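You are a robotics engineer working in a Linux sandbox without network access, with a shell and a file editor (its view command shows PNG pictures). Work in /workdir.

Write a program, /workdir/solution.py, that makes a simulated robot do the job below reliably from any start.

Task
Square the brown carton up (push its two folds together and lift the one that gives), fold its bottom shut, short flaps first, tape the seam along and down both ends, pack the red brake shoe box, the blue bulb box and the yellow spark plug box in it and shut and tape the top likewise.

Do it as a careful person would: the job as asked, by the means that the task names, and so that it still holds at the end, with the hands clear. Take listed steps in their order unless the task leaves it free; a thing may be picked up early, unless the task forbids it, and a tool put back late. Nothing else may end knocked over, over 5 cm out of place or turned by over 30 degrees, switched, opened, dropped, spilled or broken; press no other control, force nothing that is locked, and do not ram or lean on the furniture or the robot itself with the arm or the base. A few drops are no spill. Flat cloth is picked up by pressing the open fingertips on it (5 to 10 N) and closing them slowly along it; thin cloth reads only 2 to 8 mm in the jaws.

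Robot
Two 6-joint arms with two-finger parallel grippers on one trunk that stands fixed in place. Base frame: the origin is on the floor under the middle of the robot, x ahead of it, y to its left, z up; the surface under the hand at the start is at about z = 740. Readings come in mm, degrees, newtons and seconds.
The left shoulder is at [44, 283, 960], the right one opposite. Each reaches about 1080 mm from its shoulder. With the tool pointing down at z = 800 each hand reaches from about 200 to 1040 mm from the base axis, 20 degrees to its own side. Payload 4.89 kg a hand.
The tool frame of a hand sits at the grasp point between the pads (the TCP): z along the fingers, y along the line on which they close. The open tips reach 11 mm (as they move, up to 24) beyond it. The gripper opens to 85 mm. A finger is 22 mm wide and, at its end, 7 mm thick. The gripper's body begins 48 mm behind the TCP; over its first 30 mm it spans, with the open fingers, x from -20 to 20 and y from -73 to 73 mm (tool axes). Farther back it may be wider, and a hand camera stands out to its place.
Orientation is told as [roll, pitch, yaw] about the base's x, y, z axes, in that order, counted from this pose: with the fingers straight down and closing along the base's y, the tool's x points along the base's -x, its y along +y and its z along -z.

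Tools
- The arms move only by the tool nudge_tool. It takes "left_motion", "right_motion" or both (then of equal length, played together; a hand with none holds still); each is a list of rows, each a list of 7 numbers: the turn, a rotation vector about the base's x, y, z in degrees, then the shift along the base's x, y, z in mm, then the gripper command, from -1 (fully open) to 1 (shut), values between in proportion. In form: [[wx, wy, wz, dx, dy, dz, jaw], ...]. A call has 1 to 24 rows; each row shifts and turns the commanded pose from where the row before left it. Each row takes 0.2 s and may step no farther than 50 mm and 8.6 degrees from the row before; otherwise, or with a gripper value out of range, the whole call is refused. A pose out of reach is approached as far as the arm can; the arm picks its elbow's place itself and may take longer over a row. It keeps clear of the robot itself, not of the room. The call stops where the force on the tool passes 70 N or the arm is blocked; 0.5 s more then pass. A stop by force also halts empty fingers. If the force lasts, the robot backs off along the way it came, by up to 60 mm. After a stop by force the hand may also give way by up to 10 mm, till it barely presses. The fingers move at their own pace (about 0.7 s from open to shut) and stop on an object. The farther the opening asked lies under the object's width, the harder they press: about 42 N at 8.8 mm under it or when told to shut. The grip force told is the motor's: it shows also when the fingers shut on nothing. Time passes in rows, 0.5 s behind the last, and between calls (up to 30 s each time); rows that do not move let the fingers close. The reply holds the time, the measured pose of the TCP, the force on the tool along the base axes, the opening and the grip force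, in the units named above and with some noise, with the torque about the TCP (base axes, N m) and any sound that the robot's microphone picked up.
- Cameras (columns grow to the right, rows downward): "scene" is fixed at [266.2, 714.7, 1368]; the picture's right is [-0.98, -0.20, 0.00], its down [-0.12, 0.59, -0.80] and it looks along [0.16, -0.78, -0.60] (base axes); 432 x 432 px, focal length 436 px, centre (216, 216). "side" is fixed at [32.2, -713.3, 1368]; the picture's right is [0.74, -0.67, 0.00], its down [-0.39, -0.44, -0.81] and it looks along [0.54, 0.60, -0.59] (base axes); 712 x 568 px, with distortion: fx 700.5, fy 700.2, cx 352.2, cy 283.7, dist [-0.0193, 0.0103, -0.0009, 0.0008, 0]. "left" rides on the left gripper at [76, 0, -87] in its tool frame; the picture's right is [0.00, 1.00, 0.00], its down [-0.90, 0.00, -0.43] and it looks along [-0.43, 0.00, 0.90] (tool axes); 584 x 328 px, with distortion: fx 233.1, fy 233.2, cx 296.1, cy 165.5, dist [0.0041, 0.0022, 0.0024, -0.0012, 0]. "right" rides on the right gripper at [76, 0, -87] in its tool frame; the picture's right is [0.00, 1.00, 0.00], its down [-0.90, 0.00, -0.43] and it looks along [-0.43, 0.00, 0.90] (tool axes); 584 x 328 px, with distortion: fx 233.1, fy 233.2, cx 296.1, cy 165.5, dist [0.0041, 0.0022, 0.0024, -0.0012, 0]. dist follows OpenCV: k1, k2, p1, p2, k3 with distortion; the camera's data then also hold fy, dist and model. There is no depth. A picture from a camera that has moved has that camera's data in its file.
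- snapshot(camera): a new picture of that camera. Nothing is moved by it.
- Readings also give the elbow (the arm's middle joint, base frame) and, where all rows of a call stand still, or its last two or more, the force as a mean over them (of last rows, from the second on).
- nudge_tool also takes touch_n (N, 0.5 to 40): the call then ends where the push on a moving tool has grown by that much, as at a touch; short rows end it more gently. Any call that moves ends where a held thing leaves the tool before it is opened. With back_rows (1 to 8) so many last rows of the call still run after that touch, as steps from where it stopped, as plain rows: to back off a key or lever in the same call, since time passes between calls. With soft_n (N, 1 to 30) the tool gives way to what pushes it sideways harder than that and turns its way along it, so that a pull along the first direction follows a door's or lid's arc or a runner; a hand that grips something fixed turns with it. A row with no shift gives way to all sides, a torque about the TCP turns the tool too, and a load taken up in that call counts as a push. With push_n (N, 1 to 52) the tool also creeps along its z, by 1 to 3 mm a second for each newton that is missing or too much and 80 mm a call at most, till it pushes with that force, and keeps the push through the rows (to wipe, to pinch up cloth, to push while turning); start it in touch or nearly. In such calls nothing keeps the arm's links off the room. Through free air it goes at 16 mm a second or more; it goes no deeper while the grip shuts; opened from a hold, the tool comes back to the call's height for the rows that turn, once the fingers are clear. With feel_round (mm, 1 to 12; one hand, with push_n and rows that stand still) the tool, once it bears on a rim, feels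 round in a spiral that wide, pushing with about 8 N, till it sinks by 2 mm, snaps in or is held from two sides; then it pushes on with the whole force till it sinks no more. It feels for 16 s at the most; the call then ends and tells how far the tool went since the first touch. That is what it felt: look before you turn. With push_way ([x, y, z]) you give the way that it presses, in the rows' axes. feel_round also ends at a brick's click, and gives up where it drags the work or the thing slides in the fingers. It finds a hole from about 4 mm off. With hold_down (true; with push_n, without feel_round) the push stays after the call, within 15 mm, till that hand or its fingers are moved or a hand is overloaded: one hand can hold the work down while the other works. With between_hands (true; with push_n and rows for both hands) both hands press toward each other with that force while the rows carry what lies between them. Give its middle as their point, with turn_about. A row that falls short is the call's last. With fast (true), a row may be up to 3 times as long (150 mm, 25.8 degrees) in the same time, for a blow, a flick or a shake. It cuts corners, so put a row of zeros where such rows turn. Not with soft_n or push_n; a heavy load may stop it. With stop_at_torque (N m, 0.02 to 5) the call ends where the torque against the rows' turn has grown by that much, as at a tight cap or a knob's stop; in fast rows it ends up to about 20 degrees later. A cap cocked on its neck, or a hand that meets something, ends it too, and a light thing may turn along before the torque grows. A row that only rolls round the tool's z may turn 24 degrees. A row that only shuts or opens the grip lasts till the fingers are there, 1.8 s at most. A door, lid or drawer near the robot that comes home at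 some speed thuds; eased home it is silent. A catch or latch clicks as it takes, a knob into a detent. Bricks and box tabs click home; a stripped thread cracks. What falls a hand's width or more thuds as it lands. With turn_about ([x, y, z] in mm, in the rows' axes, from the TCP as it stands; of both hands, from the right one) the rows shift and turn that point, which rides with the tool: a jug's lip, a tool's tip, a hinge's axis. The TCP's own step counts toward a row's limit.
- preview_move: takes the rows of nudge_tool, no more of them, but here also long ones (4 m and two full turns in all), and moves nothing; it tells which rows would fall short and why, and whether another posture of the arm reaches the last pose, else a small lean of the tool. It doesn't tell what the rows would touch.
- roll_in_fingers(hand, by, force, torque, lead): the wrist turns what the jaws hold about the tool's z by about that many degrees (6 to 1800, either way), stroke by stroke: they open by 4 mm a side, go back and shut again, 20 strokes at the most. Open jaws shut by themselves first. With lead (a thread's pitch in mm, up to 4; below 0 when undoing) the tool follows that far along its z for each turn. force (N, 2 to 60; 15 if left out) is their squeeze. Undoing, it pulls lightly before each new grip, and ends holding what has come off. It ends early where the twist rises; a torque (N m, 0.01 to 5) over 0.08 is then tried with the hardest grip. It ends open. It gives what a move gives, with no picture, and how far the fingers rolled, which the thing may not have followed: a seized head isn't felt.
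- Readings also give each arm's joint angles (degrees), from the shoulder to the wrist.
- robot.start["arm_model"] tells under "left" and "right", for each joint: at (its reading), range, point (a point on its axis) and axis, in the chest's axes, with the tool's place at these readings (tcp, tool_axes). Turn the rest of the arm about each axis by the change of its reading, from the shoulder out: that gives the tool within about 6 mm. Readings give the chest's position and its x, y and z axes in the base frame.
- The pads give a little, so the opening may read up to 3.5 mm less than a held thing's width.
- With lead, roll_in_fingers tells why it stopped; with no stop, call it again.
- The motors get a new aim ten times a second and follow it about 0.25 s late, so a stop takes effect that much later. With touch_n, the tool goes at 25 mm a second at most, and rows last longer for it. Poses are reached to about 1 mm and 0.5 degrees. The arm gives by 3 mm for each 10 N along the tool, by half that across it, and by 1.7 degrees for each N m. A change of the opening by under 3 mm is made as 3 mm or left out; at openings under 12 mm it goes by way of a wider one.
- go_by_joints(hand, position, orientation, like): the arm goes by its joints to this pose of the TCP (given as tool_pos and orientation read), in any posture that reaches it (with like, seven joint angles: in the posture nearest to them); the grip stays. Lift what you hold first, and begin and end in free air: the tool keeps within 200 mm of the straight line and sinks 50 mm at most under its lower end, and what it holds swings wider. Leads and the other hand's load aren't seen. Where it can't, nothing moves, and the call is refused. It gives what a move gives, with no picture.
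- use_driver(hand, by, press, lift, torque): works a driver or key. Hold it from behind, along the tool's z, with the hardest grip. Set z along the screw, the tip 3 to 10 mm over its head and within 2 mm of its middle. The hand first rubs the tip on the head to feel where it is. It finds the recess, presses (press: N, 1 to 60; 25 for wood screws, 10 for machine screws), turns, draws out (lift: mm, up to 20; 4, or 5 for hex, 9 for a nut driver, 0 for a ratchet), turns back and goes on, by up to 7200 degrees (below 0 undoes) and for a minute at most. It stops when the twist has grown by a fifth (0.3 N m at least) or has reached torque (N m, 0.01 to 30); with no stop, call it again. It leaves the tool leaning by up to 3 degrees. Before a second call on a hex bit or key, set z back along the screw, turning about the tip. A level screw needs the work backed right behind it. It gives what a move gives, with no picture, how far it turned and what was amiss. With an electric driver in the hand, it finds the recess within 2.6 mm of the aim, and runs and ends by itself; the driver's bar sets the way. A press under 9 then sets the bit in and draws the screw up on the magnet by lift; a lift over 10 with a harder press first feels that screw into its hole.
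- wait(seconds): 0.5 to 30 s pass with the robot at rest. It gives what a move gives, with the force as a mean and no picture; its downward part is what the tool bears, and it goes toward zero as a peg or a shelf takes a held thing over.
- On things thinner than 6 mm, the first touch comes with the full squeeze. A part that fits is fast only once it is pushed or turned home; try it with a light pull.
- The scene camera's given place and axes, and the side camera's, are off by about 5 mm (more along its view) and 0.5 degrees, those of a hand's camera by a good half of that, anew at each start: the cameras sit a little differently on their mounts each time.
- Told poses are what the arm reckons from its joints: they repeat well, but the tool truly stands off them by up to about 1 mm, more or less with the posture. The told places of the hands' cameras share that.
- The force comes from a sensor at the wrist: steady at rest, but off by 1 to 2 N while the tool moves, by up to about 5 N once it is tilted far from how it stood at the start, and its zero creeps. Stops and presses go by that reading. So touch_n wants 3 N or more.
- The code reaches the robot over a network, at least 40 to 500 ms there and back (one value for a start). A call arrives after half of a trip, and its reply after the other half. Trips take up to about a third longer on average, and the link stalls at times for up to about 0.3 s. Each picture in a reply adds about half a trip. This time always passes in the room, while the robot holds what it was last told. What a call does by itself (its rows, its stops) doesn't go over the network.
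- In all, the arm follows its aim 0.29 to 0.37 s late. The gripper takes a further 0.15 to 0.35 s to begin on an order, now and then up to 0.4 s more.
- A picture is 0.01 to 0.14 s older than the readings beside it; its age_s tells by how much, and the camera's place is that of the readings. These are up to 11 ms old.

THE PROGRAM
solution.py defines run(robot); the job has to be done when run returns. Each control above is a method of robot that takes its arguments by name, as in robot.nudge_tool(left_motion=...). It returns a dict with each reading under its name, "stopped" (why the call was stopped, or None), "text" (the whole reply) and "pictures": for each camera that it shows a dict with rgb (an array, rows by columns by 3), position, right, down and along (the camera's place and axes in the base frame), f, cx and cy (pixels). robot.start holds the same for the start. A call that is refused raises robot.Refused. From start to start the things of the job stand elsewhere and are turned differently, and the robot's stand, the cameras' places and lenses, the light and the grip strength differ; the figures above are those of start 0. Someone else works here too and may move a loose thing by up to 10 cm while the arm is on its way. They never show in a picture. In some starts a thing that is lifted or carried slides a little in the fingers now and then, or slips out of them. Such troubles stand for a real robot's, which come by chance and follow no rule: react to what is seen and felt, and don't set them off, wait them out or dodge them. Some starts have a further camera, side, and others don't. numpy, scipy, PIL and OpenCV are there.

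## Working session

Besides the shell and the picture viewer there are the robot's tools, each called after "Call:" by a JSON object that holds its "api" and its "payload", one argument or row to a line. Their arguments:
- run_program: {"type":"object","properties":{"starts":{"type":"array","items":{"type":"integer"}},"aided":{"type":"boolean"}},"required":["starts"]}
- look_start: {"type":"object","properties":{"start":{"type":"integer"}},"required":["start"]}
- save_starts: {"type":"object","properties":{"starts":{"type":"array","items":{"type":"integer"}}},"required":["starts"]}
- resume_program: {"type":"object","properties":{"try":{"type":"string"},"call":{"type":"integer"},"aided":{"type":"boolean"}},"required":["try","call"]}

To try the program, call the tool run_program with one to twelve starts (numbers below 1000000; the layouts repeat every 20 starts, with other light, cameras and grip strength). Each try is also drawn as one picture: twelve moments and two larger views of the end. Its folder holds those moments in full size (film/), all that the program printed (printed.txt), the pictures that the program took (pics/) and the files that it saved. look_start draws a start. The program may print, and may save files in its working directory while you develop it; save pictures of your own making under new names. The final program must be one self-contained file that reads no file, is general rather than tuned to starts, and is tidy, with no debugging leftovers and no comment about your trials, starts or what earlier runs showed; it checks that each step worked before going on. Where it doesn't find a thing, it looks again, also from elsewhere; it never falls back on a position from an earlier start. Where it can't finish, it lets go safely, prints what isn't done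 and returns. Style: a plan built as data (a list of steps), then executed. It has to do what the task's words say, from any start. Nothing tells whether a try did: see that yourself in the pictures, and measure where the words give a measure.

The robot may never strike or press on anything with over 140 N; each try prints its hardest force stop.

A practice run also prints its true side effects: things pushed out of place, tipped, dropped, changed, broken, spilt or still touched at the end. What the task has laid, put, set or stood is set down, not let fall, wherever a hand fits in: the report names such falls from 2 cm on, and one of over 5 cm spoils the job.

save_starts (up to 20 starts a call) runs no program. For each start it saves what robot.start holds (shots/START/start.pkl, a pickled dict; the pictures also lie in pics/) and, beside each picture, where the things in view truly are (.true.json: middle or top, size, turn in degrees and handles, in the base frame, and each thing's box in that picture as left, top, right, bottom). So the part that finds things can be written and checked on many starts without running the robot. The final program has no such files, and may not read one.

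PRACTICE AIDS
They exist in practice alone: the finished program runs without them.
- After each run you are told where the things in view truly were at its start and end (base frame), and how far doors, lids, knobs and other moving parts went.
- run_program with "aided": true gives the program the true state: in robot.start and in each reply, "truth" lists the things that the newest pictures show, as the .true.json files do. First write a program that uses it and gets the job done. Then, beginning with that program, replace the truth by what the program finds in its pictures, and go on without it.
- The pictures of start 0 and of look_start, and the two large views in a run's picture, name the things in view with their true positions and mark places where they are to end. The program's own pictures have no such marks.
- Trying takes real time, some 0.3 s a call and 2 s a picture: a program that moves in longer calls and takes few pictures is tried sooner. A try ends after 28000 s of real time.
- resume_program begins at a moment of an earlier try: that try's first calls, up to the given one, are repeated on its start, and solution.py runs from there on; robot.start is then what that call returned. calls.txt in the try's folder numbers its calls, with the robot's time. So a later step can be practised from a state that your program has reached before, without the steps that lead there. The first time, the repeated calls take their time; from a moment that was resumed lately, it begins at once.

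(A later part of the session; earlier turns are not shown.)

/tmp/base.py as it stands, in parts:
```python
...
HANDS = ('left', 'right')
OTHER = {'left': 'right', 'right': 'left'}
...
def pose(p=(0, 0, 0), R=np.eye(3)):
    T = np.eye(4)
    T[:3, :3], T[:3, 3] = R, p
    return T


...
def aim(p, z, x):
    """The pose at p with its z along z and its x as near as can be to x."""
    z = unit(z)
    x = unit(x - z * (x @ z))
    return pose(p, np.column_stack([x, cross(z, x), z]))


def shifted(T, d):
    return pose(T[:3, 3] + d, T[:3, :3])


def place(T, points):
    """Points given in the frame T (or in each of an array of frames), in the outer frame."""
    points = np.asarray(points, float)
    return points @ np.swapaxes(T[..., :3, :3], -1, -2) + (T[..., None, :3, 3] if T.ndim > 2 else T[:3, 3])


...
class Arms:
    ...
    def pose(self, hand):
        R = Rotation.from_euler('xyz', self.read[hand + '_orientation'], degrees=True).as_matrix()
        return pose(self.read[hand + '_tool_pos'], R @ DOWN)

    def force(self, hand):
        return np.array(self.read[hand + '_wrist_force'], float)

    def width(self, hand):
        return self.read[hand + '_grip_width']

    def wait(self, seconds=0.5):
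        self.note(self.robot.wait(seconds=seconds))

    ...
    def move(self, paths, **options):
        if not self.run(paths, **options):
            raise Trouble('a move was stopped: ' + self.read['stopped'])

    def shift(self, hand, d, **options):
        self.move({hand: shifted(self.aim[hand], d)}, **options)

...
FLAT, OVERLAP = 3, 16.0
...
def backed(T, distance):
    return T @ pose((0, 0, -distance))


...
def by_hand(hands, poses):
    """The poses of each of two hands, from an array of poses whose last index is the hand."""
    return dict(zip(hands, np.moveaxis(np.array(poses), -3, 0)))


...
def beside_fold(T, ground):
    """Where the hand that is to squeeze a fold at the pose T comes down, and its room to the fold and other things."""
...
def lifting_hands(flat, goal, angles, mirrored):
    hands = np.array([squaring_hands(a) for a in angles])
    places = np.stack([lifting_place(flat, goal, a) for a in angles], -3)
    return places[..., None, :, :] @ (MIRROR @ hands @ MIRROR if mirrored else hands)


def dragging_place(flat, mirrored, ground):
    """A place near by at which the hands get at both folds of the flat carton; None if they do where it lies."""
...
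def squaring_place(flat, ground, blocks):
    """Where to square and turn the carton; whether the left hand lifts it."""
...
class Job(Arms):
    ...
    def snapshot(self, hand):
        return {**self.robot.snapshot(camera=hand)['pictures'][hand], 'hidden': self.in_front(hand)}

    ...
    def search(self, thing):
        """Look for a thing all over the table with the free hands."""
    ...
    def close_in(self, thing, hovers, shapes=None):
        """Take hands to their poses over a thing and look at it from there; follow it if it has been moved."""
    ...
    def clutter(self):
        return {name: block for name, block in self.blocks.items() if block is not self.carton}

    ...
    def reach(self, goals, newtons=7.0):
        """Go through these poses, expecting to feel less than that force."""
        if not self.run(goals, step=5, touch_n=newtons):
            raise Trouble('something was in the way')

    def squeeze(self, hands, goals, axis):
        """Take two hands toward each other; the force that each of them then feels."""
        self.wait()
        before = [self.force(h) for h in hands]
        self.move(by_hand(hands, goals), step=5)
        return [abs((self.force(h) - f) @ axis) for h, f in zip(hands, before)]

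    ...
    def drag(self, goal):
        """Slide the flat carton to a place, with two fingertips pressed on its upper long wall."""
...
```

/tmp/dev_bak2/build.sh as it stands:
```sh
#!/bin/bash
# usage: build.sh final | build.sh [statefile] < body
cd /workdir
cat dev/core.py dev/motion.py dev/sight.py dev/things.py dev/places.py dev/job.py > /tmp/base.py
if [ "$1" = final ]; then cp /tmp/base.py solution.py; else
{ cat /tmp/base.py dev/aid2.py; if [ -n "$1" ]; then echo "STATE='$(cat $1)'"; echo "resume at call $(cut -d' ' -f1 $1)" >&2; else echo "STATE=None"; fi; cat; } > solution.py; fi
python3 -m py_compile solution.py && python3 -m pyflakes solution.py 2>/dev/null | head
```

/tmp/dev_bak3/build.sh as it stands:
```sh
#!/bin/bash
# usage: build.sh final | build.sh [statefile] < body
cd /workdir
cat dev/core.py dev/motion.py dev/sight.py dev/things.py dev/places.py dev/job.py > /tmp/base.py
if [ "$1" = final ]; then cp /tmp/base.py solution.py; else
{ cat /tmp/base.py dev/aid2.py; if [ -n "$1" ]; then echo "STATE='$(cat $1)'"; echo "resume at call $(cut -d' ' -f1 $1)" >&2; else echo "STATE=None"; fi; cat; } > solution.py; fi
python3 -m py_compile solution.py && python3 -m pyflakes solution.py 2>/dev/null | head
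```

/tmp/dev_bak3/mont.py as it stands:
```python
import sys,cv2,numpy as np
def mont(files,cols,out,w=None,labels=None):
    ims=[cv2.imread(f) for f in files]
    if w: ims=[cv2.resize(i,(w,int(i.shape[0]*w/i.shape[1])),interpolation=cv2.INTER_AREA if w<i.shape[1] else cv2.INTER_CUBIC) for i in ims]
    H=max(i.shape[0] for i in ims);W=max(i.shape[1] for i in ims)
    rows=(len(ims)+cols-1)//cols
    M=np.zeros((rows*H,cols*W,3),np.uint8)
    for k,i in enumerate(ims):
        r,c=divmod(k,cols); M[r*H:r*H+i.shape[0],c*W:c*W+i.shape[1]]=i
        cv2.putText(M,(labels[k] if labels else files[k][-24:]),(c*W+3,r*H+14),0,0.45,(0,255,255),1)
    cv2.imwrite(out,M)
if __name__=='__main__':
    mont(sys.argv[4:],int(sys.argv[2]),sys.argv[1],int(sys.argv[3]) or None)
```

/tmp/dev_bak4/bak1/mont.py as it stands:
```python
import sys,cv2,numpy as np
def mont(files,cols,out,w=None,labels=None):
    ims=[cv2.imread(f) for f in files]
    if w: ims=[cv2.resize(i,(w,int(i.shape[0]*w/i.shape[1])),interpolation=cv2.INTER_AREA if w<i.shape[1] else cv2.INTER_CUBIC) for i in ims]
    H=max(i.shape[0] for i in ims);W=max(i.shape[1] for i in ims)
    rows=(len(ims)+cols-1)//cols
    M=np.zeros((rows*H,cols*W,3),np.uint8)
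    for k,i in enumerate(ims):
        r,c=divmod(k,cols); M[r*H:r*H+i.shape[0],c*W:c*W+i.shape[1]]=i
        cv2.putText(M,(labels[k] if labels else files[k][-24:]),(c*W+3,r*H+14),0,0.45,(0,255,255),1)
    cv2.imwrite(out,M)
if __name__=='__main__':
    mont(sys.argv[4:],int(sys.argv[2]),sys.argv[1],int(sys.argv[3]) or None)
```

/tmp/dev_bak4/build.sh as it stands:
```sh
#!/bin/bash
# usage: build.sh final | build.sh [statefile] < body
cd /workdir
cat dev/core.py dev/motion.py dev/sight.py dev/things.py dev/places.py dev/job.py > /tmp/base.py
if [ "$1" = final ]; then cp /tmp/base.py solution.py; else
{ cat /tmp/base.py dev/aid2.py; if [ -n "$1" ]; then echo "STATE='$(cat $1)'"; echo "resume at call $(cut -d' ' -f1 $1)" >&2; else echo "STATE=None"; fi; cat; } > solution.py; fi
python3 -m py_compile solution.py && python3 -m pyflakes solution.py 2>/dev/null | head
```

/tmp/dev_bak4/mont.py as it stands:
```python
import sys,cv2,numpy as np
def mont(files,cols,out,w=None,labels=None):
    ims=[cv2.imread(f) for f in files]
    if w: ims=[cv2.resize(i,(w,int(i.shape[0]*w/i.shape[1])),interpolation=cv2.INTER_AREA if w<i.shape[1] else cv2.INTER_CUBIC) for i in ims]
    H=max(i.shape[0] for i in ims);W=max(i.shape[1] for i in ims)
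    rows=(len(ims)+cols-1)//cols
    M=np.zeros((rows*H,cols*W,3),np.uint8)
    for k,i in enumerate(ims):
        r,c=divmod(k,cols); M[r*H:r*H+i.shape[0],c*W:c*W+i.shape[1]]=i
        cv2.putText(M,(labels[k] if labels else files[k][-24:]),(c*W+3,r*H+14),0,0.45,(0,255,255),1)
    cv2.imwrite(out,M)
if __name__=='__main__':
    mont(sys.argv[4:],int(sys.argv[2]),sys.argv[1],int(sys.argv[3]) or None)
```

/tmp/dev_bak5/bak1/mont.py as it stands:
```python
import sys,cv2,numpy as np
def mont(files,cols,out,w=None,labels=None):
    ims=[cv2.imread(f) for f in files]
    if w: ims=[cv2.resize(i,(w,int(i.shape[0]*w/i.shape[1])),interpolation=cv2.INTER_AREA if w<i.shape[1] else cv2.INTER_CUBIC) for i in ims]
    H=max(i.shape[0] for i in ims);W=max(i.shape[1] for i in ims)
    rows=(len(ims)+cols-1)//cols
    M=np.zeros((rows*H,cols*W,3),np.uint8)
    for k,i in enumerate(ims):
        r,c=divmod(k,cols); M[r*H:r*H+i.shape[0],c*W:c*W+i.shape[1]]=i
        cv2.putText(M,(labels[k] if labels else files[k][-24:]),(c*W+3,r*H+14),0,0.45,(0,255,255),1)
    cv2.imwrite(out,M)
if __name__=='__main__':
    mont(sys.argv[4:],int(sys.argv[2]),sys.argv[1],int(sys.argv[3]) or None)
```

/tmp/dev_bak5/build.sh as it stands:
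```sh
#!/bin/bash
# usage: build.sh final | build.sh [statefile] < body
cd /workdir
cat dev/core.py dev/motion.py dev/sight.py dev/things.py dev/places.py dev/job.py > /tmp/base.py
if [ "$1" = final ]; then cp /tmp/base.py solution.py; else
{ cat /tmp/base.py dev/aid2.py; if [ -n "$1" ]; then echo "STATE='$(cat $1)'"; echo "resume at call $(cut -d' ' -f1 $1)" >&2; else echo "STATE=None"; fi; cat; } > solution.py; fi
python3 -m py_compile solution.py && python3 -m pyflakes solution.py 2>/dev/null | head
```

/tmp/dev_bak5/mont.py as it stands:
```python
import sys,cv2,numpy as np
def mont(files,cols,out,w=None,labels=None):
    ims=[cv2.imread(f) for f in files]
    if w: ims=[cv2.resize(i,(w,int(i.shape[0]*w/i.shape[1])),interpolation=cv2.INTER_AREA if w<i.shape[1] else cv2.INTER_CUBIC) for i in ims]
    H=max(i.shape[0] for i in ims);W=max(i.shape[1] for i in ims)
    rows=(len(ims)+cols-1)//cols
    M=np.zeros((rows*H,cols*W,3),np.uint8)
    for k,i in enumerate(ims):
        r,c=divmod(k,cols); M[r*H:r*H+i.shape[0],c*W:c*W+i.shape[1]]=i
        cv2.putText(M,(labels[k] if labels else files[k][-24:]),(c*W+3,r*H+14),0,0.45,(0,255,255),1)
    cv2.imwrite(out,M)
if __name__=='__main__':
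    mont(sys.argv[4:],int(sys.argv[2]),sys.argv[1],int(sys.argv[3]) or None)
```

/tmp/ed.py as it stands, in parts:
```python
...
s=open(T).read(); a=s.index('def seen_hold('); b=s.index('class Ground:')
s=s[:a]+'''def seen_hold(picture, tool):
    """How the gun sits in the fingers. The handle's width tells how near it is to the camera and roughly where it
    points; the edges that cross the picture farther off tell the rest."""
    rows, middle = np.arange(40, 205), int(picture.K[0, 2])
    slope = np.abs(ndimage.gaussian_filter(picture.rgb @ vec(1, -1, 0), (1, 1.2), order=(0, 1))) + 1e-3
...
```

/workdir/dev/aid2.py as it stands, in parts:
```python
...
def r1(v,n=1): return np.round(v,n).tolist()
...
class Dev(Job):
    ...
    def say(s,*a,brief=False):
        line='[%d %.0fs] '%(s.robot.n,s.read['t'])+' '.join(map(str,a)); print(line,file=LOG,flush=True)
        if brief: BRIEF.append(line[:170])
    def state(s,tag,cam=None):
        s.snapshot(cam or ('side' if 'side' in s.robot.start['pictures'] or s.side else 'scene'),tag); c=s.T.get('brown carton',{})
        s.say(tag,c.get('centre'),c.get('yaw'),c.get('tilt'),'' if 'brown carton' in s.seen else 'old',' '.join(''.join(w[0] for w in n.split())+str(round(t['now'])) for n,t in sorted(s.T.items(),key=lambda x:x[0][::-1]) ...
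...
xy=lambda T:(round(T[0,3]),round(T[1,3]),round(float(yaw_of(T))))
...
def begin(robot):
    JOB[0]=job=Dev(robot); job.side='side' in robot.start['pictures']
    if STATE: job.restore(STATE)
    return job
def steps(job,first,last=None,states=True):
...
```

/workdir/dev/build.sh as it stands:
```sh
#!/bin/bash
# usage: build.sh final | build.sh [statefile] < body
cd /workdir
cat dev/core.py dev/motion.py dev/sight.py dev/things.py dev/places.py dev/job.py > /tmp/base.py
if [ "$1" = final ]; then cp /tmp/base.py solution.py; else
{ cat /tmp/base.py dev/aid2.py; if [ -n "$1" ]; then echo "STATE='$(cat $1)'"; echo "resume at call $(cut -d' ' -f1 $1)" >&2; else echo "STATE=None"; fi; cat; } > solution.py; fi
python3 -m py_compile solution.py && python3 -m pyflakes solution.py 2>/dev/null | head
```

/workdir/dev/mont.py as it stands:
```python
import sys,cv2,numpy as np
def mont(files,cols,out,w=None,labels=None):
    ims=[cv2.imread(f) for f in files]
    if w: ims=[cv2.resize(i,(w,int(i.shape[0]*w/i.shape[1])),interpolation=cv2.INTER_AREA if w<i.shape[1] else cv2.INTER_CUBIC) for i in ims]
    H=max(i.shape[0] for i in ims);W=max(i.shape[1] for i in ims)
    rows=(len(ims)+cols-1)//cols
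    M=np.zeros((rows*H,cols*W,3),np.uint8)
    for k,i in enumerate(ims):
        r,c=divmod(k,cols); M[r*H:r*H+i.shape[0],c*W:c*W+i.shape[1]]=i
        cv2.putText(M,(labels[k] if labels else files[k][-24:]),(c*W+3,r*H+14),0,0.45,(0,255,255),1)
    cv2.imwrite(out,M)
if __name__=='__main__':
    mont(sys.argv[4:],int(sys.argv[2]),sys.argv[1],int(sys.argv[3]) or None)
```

```bash
cd /workdir; ls runs/063_start59/film; cat dev/sight.py
```

```text
00_0s.png
01_14s.png
02_34s.png
03_64s.png
04_82s.png
05_97s.png
06_129s.png
07_147s.png
08_178s.png
09_199s.png
10_237s.png
11_259s.png


# ---------------------------------------------------------------- seeing

# Hues as (log red/green, log blue/green), counted from the table's own hue in the same camera.
HUES = {'table': (0, 0), 'card': (0.41, -0.17), 'wood': (0.31, -0.04), 'tape': (0.62, -0.5), 'red': (1.0, 0.09),
        'blue': (-0.1, 0.5), 'yellow': (0.36, -0.7), 'grey': (0.22, 0.15)}
# What a pixel of each hue counts for inside the outline of a part; hues that are not named count against it.
PAINTS = {'card': {'card': 1, 'tape': 1, 'wood': 0, 'grey': 0},
          'open card': {'card': 1, 'tape': 1, 'wood': -0.3, 'grey': -0.5, 'red': 0, 'blue': 0, 'yellow': 0},
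          'paper': {'white': 1, 'card': 0.3, 'wood': 0.3, 'tape': 0.3, 'grey': -0.2},
          'handle': {'red': 1, 'grey': 0}, 'metal': {'grey': 0.7, 'white': 0.7, 'wood': 0, 'table': -0.5},
          'roll': {'tape': 1, 'card': 0.2, 'red': 0.2, 'grey': 0},
          **{hue: {hue: 1, 'white': 0.7, 'grey': 0.2, 'tape': 0, 'card': -0.4, 'wood': -0.7}
             for hue in ('red', 'blue', 'yellow')},
          **{'not ' + hue: {**dict.fromkeys([*HUES, 'white'], 0), hue: -1} for hue in ('red', 'blue', 'yellow')}}


def cuboid(xs, ys, zs):
    return np.array([(x, y, z) for x in xs for y in ys for z in zs], float)


def centred(size):
    return cuboid(*np.outer(size, (-0.5, 0.5)))


def drum(x, y, radius, zs):
    return np.array([(x + radius * cosd(a), y + radius * sind(a), z) for a in range(0, 360, 15) for z in zs])


def fill(canvas, pixels, value):
    hull = cv2.convexHull(np.clip(pixels * 16, -1e5, 1e5).round().astype(np.int32))
    cv2.fillConvexPoly(canvas, hull, value, shift=4)


def hand_parts(width):
    """The palm and the fingers as the hand's own camera sees them, in the tool frame."""
    y, z = width / 2, tip_length(width)
    finger = np.vstack([cuboid((-11, 11), (y, y + 8), (z + 2,)), cuboid((-11, 11), (y, y + 14), (z - 40,))])
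    knuckle = np.vstack([cuboid((-11, 15), (y, y + 27), (z - 44,)), cuboid((-11, 15), (10, 64), (-70,))])
    palm = cuboid((-20, 20), (-40, 40), (-70, -52))
    return [palm] + [part * (1, s, 1) for part in (finger, knuckle) for s in (-1, 1)]


def log_colours(rgb):
    red, green, blue = np.log(cv2.GaussianBlur(rgb.astype(np.float32), (0, 0), 0.6) + 6).transpose(2, 0, 1)
    return np.dstack([red - green, blue - green, green])


def table_colour(rgb):
    colours = log_colours(rgb).reshape(-1, 3)
    colours = colours[colours[:, 2] > np.percentile(colours[:, 2], 25)]
    return np.median(colours[colours[:, 0] <= np.percentile(colours[:, 0], 35)], 0)


class Picture:
    """One picture, with each pixel sorted into a hue. `mount` corrects the camera's told pose."""

    def __init__(self, data, table, mount):
        self.told = pose(data['position'], np.column_stack([data['right'], data['down'], data['along']]))
        self.mount = mount
        self.K = vec((data['f'], 0, data['cx'] - 0.5), (0, data.get('fy', data['f']), data['cy'] - 0.5), (0, 0, 1))
        self.size = data['rgb'].shape[1::-1]
        maps = cv2.initUndistortRectifyMap(self.K, vec(*data.get('dist', [0] * 5)), None, self.K, self.size, cv2.CV_32F)
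        self.rgb = cv2.remap(np.ascontiguousarray(data['rgb']), *maps, cv2.INTER_CUBIC, borderMode=cv2.BORDER_REPLICATE)
        colours = log_colours(self.rgb) - table
        self.blueness, self.light = colours[..., 1], colours[..., 2]
        far = np.array([np.hypot(colours[..., 0] - a, colours[..., 1] - b) for a, b in HUES.values()])
        share = np.exp((far.min(0) - far) / 0.025)
        self.hues = dict(zip(HUES, np.float32(share / share.sum(0))))
        pale = self.light + np.clip(3 * (HUES['wood'][0] - colours[..., 0]), 0, 0.3)
        white = np.float32(np.clip((pale - 0.36) / 0.15, 0, 1))
        self.hues['white'] = white * (self.hues['grey'] + self.hues['wood'])
        self.hues.update({hue: self.hues[hue] * (1 - white) for hue in ('grey', 'wood')})
        self.weights, self.clear = {}, np.ones(self.size[::-1], np.float32)
        for points in data['hidden']:
            fill(self.clear, self.project(points), 0)

    def project(self, points):
        T = self.told @ self.mount
        p = (points - T[:3, 3]) @ T[:3, :3] @ self.K.T
        return p[..., :2] / np.maximum(p[..., 2:], 8)

    def rays(self, pixels):
        T = self.told @ self.mount
        return T[:3, 3], unit(np.column_stack([pixels, np.ones(len(pixels))]) @ inv(self.K).T @ T[:3, :3].T)

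    def on_ray(self, pixel, depth):
        return place(self.told @ self.mount, np.multiply.outer(depth, inv(self.K) @ vec(*pixel, 1)))

    def on_level(self, pixels, z):
        """Where the rays through these pixels meet the height z."""
        eye, rays = self.rays(pixels)
        return eye + rays * (z - eye[2]) / np.minimum(rays[:, 2:], -0.05)

    def sample(self, image, points, outside=0.0):
        uv = self.project(points)
        return ndimage.map_coordinates(image, [uv[..., 1], uv[..., 0]], order=1, cval=outside)

    def weight(self, paint):
        """Three layers: the pixels' weights with the edges stressed, their plain weights, and which are in view."""
        if paint not in self.weights:
            weight = sum(PAINTS[paint].get(hue, -1) * share for hue, share in self.hues.items())
            weight = cv2.morphologyEx(weight, cv2.MORPH_CLOSE, np.ones((5, 5), np.uint8)) * self.clear
            around, share = (cv2.GaussianBlur(layer, (0, 0), 12) for layer in (weight, self.clear))
            self.weights[paint] = np.dstack([weight - 0.8 * around * self.clear / (share + 1e-3), weight, self.clear])
        return self.weights[paint]

    def match(self, parts):
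        """The layers of the weights, summed over the pixels that the painted convex parts would cover."""
        outlines = [self.project(points) for _, points in parts]
        corners = np.vstack(outlines)
        low, high = np.clip([corners.min(0), corners.max(0) + 2], 0, self.size).astype(int)
        if (high <= low).any():
            return np.zeros(3)
        paints = list(dict(parts))
        canvas = np.zeros((high - low)[::-1], np.uint8)
        for (paint, _), outline in zip(parts, outlines):
            fill(canvas, outline - low, paints.index(paint) + 1)
        sums = np.zeros(3)
        for i, paint in enumerate(paints):
            mask = np.uint8(canvas == i + 1)
            mean = cv2.mean(self.weight(paint)[low[1]:high[1], low[0]:high[0]], mask)[:3]
            sums += vec(1, 1, not paint.startswith('not ')) * mean * cv2.countNonZero(mask)
        return sums

    def patches(self, hue, z, least, most):
        """Flat poses, lengthwise, of the patches of a hue whose area at the height z is within limits."""
        mask = cv2.morphologyEx(np.uint8(self.hues[hue] > 0.5), cv2.MORPH_OPEN, np.ones((3, 3), np.uint8))
        found = []
        for outline in cv2.findContours(mask, cv2.RETR_EXTERNAL, cv2.CHAIN_APPROX_SIMPLE)[0]:
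            points = self.on_level(outline[:, 0], z)[:, :2].astype(np.float32)
            if least < cv2.contourArea(points) < most:
                (x, y), (w, h), angle = cv2.minAreaRect(points)
                found.append(flat_pose(x, y, angle + 90 * (h > w)))
        return found


def moved(T, parts):
    return [(paint, place(T, points)) for paint, points in parts]


def agreement(pictures, parts):
    """The score of the parts in all pictures, and the mean weight of the pixels under them."""
    score, total, count = sum(p.match(parts) for p in pictures)
    return score, total / max(count, 150)


def climb(score, steps, rounds=(1, 0.25)):
    """The numbers, starting from zeros, that make `score` greatest."""
    best = np.zeros(len(steps))
    for scale in rounds:
        simplex = best + np.vstack([0 * best, np.diag(steps) * scale])
        best = optimize.minimize(lambda p: -score(p), best, method='Nelder-Mead',
                                 options={'initial_simplex': simplex, 'xatol': scale, 'fatol': np.inf}).x
    return best


def fit(pictures, parts, seeds, reach=25.0):
    """The pose, slid and turned from one of the seeds, where the parts match the pictures best; and its agreement."""
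    def refine(T, rounds):
        def at(p):
            return T @ flat_pose(*p, z=0)
        return at(climb(lambda p: agreement(pictures, moved(at(p), parts))[0], (reach, reach, 8), rounds))

    def best_of(poses, n):
        return sorted(poses, key=lambda T: -agreement(pictures, moved(T, parts))[0])[:n]

    if not seeds:
        return None, 0.0, 0.0
    T = refine(best_of([refine(T, (1,)) for T in best_of(seeds, 4)], 1)[0], (0.3, 0.1))
    return T, *agreement(pictures, moved(T, parts))


def spun(seeds, step):
    return [T @ pose(R=rot(Z, a)) for T in seeds for a in np.arange(0, 360, step)]


def calibrate(pictures, mounts):
    """Correct the cameras' mounts so that the rays to the same spots in different pictures meet."""
    sift, matcher = cv2.SIFT_create(1200, contrastThreshold=0.012, enable_precise_upscale=True), cv2.BFMatcher()
    spots = [sift.detectAndCompute(cv2.cvtColor(p.rgb, cv2.COLOR_RGB2GRAY), None) for p in pictures]

    def meeting(a, on_a, b, on_b):
        (eye_a, ray_a), (eye_b, ray_b) = a.rays(on_a), b.rays(on_b)
        normal = cross(ray_a, ray_b)
        spread = np.linalg.norm(normal, axis=1) + 1e-9
        far = (cross(eye_b - eye_a, ray_b) * normal).sum(1) / spread ** 2
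        return normal @ (eye_b - eye_a) / spread / far * a.K[0, 0], eye_a[2] + far * ray_a[:, 2], spread

    pairs = []
    for (a, (at_a, of_a)), (b, (at_b, of_b)) in itertools.combinations(zip(pictures, spots), 2):
        good = [m for m, n in matcher.knnMatch(of_a, of_b, k=2) if m.distance < 0.75 * n.distance]
        on_a = np.reshape([at_a[m.queryIdx].pt for m in good], (-1, 2))
        on_b = np.reshape([at_b[m.trainIdx].pt for m in good], (-1, 2))
        miss, height, spread = meeting(a, on_a, b, on_b)
        keep = (np.abs(miss) < 10) & (height > TABLE - 40) & (height < TABLE + 280) & (spread > 0.15)
        pairs.append((a, on_a[keep], b, on_b[keep]))

    def misses(p):
        for mount, q in zip(mounts, p.reshape(-1, 6)):
            mount[:] = pose(q[:3], Rotation.from_rotvec(q[3:] / 10, degrees=True).as_matrix())
        return np.concatenate([meeting(*pair)[0] for pair in pairs] + [p / 8])

    rough = optimize.least_squares(misses, np.zeros(6 * len(mounts)), loss='soft_l1', f_scale=0.4).x
    misses(optimize.least_squares(misses, rough, loss='cauchy', f_scale=0.6).x)


def view(eye, target, side):
    """The tool pose that shows a target clear of the fingers, with the camera at `eye` and on the hand's `side`."""
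    return aim(eye, np.subtract(target, eye), side) @ inv(pose((76, 0, -87), rot(Y, -10)))
```

```bash
cd /workdir; cat > /tmp/sq.py <<'E'
import sys,re,glob
for d in sys.argv[1:]:
    try: log=open(d+'/log.txt').read(); text=open(d+'/text.txt').read().split('\n')
    except: continue
    m=re.search(r'\[(\d+) \d+s\] squeeze',log)
    if not m or '== 1 ' not in log: continue
    n=int(m.group(1)); print(d, re.search(r'fit carton \(3,0,\S+ (\(.*?\)) .*err (.*)',log[log.index('== 1 '):]).groups(), [l for l in log.split('\n') if ' s1 ' in l][:1])
    for l in text:
        if l and l.split()[0].isdigit() and n<=int(l.split()[0])<=n+7:
            g=lambda k:re.search(k+r': (\[.*?\]|[-\d.]+)',l).group(1)
            print('  ',l.split()[0],'L',g('left_wrist_force'),g('left_grip_width'),g('left_finger_force'),'R',g('right_wrist_force'),g('right_grip_width'),g('right_finger_force'),'held' in l and 'LEFT' or '')
E
python3 /tmp/sq.py runs/063_start*
```

```text
runs/063_start55 ('(512, -216, -86)', '[-2.3, -2.0] -0.5') ['[50 129s] s1 [534.0, -312.0, 742.0] -90.0 0  bw90 lw90 rw90 bbf0 lbf0 rbf0 fbf0 btf0 ltf0 rtf0']
   35 L [-5.9, 46.6, 9.1] 60.8 1.0 R [1.3, -45.1, 0.0] 50.4 1.0 
   36 L [-1.0, 4.2, -0.3] 60.5 0.1 R [-1.3, -3.3, 1.2] 50.4 0.0 
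   37 L [-0.3, 0.8, 0.0] 60.5 0.0 R [-0.6, -1.5, 0.4] 50.4 0.4 
   38 L [-0.3, -0.6, 0.5] 60.5 0.0 R [-3.4, -1.6, 4.7] 51.1 3.0 
   39 L [-0.2, -0.5, 0.1] 60.5 0.1 R [-2.1, -1.0, 4.1] 51.1 2.7 
   40 L [-0.2, -0.3, 0.4] 60.5 0.1 R [-1.3, 0.7, 1.9] 50.4 0.1 LEFT
   41 L [-0.1, -0.4, 0.1] 60.5 0.1 R [-2.1, -4.9, 13.7] 51.1 3.3 
   42 L [-0.1, -0.4, 0.1] 60.5 0.0 R [-1.6, -3.7, 13.5] 51.1 3.4 
runs/063_start56 ('(421, -79, 3)', '[0.2, -1.9] -0.9') ['[44 122s] s1 [414.0, -65.0, 742.0] -49.0 0  bw91 lw89 rw89 bbf0 lbf0 rbf0 fbf1 btf0 ltf0 rtf0 ftf0']
   30 L [-41.6, -0.5, 6.6] 60.7 1.1 R [42.2, 0.3, 1.3] 50.5 1.2 
   31 L [-0.8, 2.4, -0.4] 60.4 0.0 R [1.9, -2.5, 0.4] 50.5 0.2 
   32 L [-2.4, 3.6, 0.3] 60.4 0.1 R [2.4, -3.6, 1.8] 54.1 0.0 
   33 L [-2.8, 3.4, 1.3] 60.4 0.1 R [2.3, -4.0, 1.6] 54.1 0.1 
   34 L [-1.8, -0.1, 1.5] 60.4 0.1 R [0.8, -0.1, 1.7] 50.5 0.1 
   35 L [-1.5, -0.3, 1.6] 60.4 0.0 R [1.9, -3.7, 10.7] 51.5 3.2 
   36 L [-1.3, -0.2, 1.4] 60.4 0.1 R [2.1, -2.9, 10.4] 51.5 2.7 
   37 L [-1.8, -0.1, 1.4] 60.4 0.0 R [0.5, 0.2, 2.3] 50.5 0.3 
runs/063_start58 ('(383, -183, -69)', '[1.6, -0.3] -1.5') ['[42 115s] s1 [538.0, -244.0, 742.0] -81.0 0  bw90 lw90 rw90 bbf0 lbf0 rbf0 fbf1 btf0 ltf0 rtf0']
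   28 L [-13.9, 46.0, 12.2] 61.3 2.4 R [12.4, -45.0, 1.1] 51.3 1.9 
   29 L [0.3, 3.0, 0.8] 60.5 0.9 R [0.4, -4.1, -0.1] 50.5 0.1 LEFT
   30 L [1.5, 1.5, 0.0] 60.5 0.1 R [0.1, -1.9, 1.1] 50.5 0.4 
   31 L [-0.1, 4.2, -0.6] 60.5 0.0 R [0.6, -4.2, -0.6] 53.2 0.0 
   32 L [1.3, -0.8, 0.4] 60.5 0.0 R [0.6, -0.9, 0.5] 50.5 0.6 
   33 L [1.2, -0.8, 0.6] 60.5 0.0 R [-0.1, -4.7, 10.1] 51.3 3.1 
   34 L [1.1, -0.7, 0.4] 60.5 0.0 R [0.0, -3.8, 9.9] 51.6 3.4 
   35 L [1.1, -0.6, 0.4] 60.5 0.1 R [1.0, -0.1, -0.6] 50.5 0.4 
runs/063_start59 ('(372, -129, -81)', '[0.6, -1.6] -0.0') ['[42 112s] s1 [518.0, -140.0, 742.0] -85.0 0  bw152 lw28 rw28 bbf0 lbf0 rbf0 fbf0 btf0 ltf0 rtf0']
   28 L [-7.4, 47.8, 11.4] 60.8 1.3 R [6.5, -47.8, 0.5] 50.4 0.6 
   29 L [-0.1, 2.7, -1.2] 60.4 0.0 R [-0.4, -2.9, 0.6] 50.0 0.1 
   30 L [1.2, 0.9, -1.1] 60.4 0.5 R [-0.6, -2.8, 1.8] 50.4 0.6 
   31 L [0.7, -0.1, -1.2] 60.4 0.0 R [0.8, -2.4, 4.1] 51.1 3.9 
   32 L [1.4, 0.1, -1.4] 60.4 0.0 R [-0.5, -1.3, 0.0] 53.2 1.8 LEFT
   33 L [1.0, -0.5, -1.3] 60.4 0.0 R [-0.5, -0.9, 0.2] 50.0 0.1 
   34 L [1.1, -0.2, -1.4] 60.4 0.0 R [-0.6, -0.6, 0.3] 50.0 0.0 
   35 L [1.1, -0.4, -1.3] 60.4 0.1 R [-0.6, -0.7, 0.2] 50.0 0.1 
runs/063_start61 ('(369, -141, -91)', '[-1.1, -1.5] -1.1') ['[49 131s] s1 [542.0, -250.0, 742.0] -83.0 0  bw91 lw89 rw89 bbf0 lbf0 rbf0 fbf1 btf0 ltf0 rtf0']
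   35 L [3.5, 50.9, 8.8] 60.5 1.7 R [-3.7, -50.6, 1.3] 50.6 1.1 
   36 L [-0.5, 4.0, 1.4] 60.5 0.2 R [-0.6, -2.5, 0.8] 50.6 0.2 
   37 L [1.6, 3.5, -1.6] 60.5 0.0 R [-0.3, -3.3, 0.7] 51.5 0.0 
   38 L [0.9, 3.5, -0.7] 60.5 0.0 R [-0.5, -3.7, 0.2] 51.5 0.0 
   39 L [0.8, -0.3, 0.2] 60.5 0.0 R [-0.8, -0.1, 1.2] 50.6 0.7 
   40 L [1.0, -0.2, 0.1] 60.5 0.0 R [-1.9, -3.7, 10.6] 50.9 2.4 
   41 L [1.0, -0.4, 0.1] 60.5 0.1 R [-1.6, -2.5, 10.4] 50.9 3.2 
   42 L [0.7, -0.1, -0.1] 60.5 0.0 R [-0.4, 0.6, 0.9] 50.6 0.0 
runs/063_start66 ('(375, -216, -28)', '[0.0, 0.0] 0.1') ['[42 124s] s1 [517.0, -244.0, 742.0] -77.0 0  bw90 lw90 rw90 bbf0 lbf0 rbf0 fbf0 btf0 ltf0 rtf0 ftf0']
   29 L [-37.3, 19.9, 12.1] 60.8 1.9 R [36.2, -20.8, 0.2] 50.6 0.2 
   30 L [-1.0, 1.6, -0.6] 60.5 0.0 R [2.2, -2.8, 0.3] 50.6 0.1 
   31 L [0.6, -0.1, 1.2] 60.5 0.1 R [1.1, -2.7, 2.0] 50.6 0.8 
   32 L [0.6, 0.2, 0.9] 60.5 0.1 R [1.2, -1.7, 5.9] 51.2 2.5 
   33 L [0.4, -0.2, 0.3] 60.5 0.2 R [1.3, -1.5, 4.1] 51.2 2.5 
   34 L [0.4, -0.3, 0.2] 60.5 0.2 R [0.7, -4.8, 11.1] 50.9 2.3 
   35 L [0.5, -0.1, 0.0] 60.5 0.0 R [1.1, -3.9, 10.8] 50.9 2.2 
   36 L [0.5, -0.1, 0.2] 60.5 0.2 R [-0.5, 0.0, 1.7] 49.9 0.1 
runs/063_start72 ('(473, -182, -88)', '[1.1, -0.3] 0.3') ['[42 114s] s1 [530.0, -208.0, 742.0] -87.0 0  bw90 lw90 rw90 bbf0 lbf0 rbf0 fbf0 btf0 ltf0 rtf0 ftf0']
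   28 L [-3.8, 46.7, 7.4] 60.8 0.8 R [2.3, -47.8, 0.7] 50.1 0.0 
   29 L [-0.1, 4.0, -2.4] 60.5 0.1 R [0.6, -3.8, 0.8] 50.4 0.6 
   30 L [1.1, 0.2, -1.1] 60.5 0.0 R [-0.8, -3.4, 2.7] 50.7 1.7 
   31 L [1.0, 1.6, -2.5] 60.5 0.1 R [-1.3, -4.1, 5.8] 51.2 3.9 
   32 L [0.9, 0.2, -1.2] 60.5 0.0 R [-0.6, -3.8, 5.3] 51.2 3.2 
   33 L [1.2, 0.1, -1.2] 60.5 0.0 R [-0.1, -2.4, 1.8] 50.4 0.6 LEFT
   34 L [1.1, 0.0, -1.2] 60.5 0.1 R [-1.0, -8.0, 13.0] 51.2 3.0 
   35 L [1.1, 0.3, -1.0] 60.5 0.1 R [-0.2, -6.9, 12.8] 51.2 3.4 
runs/063_start82 ('(585, -193, -65)', '[1.7, 1.8] 0.5') ['[43 108s] s1 [610.0, -280.0, 742.0] -67.0 0  bw91 lw89 rw89 bbf0 lbf0 rbf0 btf0 ltf0 rtf0 ftf0']
   29 L [-18.8, 41.4, 10.9] 60.8 1.0 R [17.5, -37.8, 0.0] 50.0 0.1 
   30 L [-0.6, 2.8, -1.4] 60.5 0.0 R [1.7, -2.8, -0.4] 50.5 0.0 
   31 L [-1.3, 0.3, -0.4] 60.5 0.5 R [0.0, -1.2, -0.1] 50.5 0.8 
   32 L [-0.2, -0.5, -1.2] 60.5 0.1 R [-0.4, -2.5, 4.5] 51.2 2.9 
   33 L [-0.3, -0.3, -1.2] 60.5 0.0 R [0.4, -2.2, 3.3] 51.2 2.5 
   34 L [0.0, -0.5, -1.2] 60.5 0.1 R [0.7, -4.2, 10.1] 50.8 1.7 
   35 L [-0.1, -0.5, -1.3] 60.5 0.0 R [0.9, -3.2, 9.9] 50.8 3.0 
   36 L [-0.2, -0.3, -1.4] 60.5 0.0 R [0.7, 1.0, -1.1] 50.5 0.6 
```

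```bash
cd /workdir; python3 dev/mont.py /tmp/m.png 3 480 runs/063_start59/film/03_64s.png runs/063_start59/film/04_82s.png runs/063_start59/film/05_97s.png runs/063_start59/c022l.png runs/063_start59/c023r.png runs/063_start59/c040l.png
```

```text
(no output)
```

View /tmp/m.png

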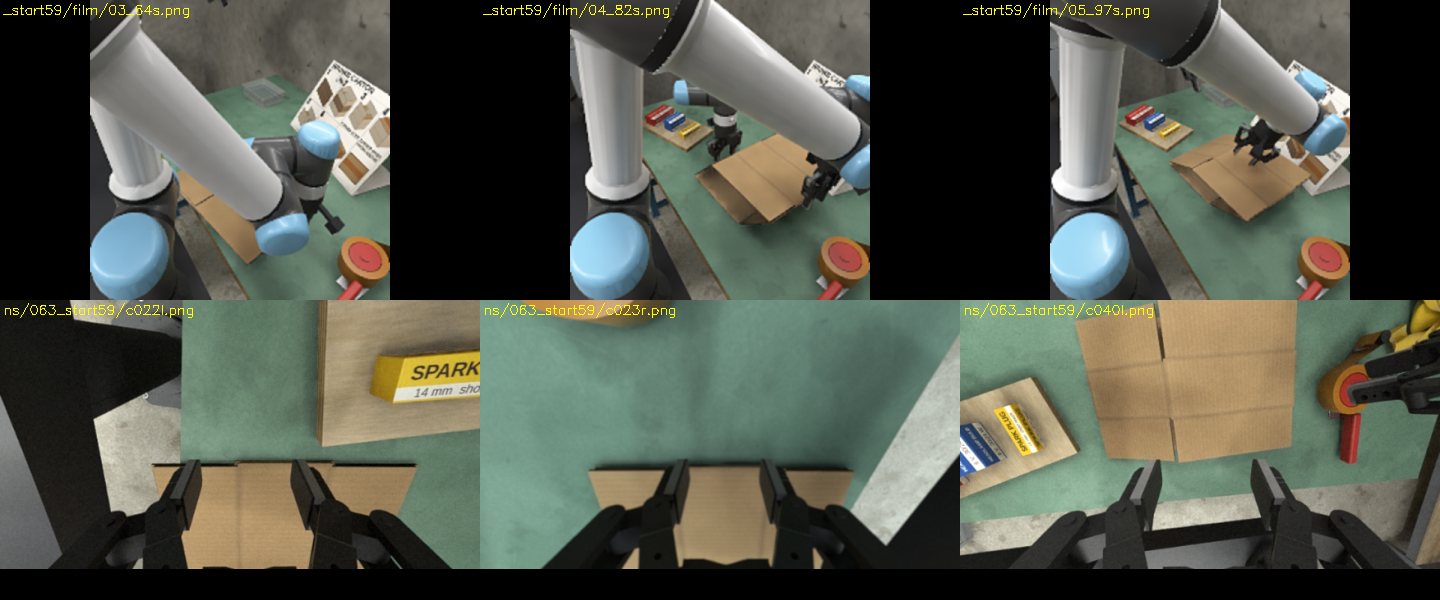

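```bash
cd /workdir; cp -r dev /tmp/dev_bak6
dev/build.sh <<'E'
def note_state(s,tag,rising,goal):
    s.wait(); s.state(tag)
    s.say('   F',r1(s.force(rising)@goal[:3,:3]),'low',r1(s.force(OTHER[rising])@goal[:3,:3]),'w',s.width(rising),s.read[rising+'_finger_force'],'goal',xy(goal),'z',r1(s.pose(rising)[2,3]),r1(s.aim[rising][2,3]))
    s.snapshot(rising,tag+'h')
def push_folds(self):
    carton, ground = self.carton, self.blocks['ground']
    goal, mirrored = squaring_place(carton.place, ground, self.clutter())
    hands = HANDS[::-1] if mirrored else HANDS
    low, rising = hands
    roomier = dragging_place(carton.place, mirrored, ground)
    if roomier is not None:
        self.drag(roomier)
    def hands_at(angles):
        return lifting_hands(carton.place, goal, angles, mirrored)
    def spread(up):
        return by_hand(hands, [shifted(beside_fold(T, ground)[0], up * Z) for T in hands_at([FLAT])[0]])
    self.jaw = {low: 60.0, rising: 50.0}
    self.close_in(carton, lambda: spread(60))
    self.move(spread(35))
    self.reach(spread(0))
    self.move(by_hand(hands, hands_at([FLAT]) @ pose((OVERLAP + 6) * X)), step=10)
    self.squeeze(hands, hands_at([FLAT]), carton.place[:3, 0])
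    self.move(by_hand(hands, hands_at([*np.arange(6, 61, 2), *np.arange(62, 68.1, 1.5)]))); note_state(self,'a68',rising,goal)
    for a in (74,80,86,92,95):
        self.move(by_hand(hands, hands_at(np.arange(a-4.5, a+.1, 1.5) if a<95 else [93.5]))); note_state(self,'a%d'%a,rising,goal)
    for k in range(2):
        self.shift(rising,-2*Z); note_state(self,'d%d'%k,rising,goal)
    away = shifted(backed(self.aim[low], 60), -25 * goal[:3, 0])
    self.move({low: [away, shifted(away, 200 * Z)]}); note_state(self,'away',rising,goal)
    for a in (105,115,125,137):
        self.move({rising: [shifted(T,-4*Z*np.interp(a,(105,137),(1,0))) for T in hands_at(np.arange(a-8, a+.1, 2))[:, 1]]}); note_state(self,'b%d'%a,rising,goal)
def run(robot):
    job=begin(robot); steps(job,0,1,states=False)
    try: push_folds(job)
    except Exception: job.say(traceback.format_exc())
E
```

```text
(no output)
```

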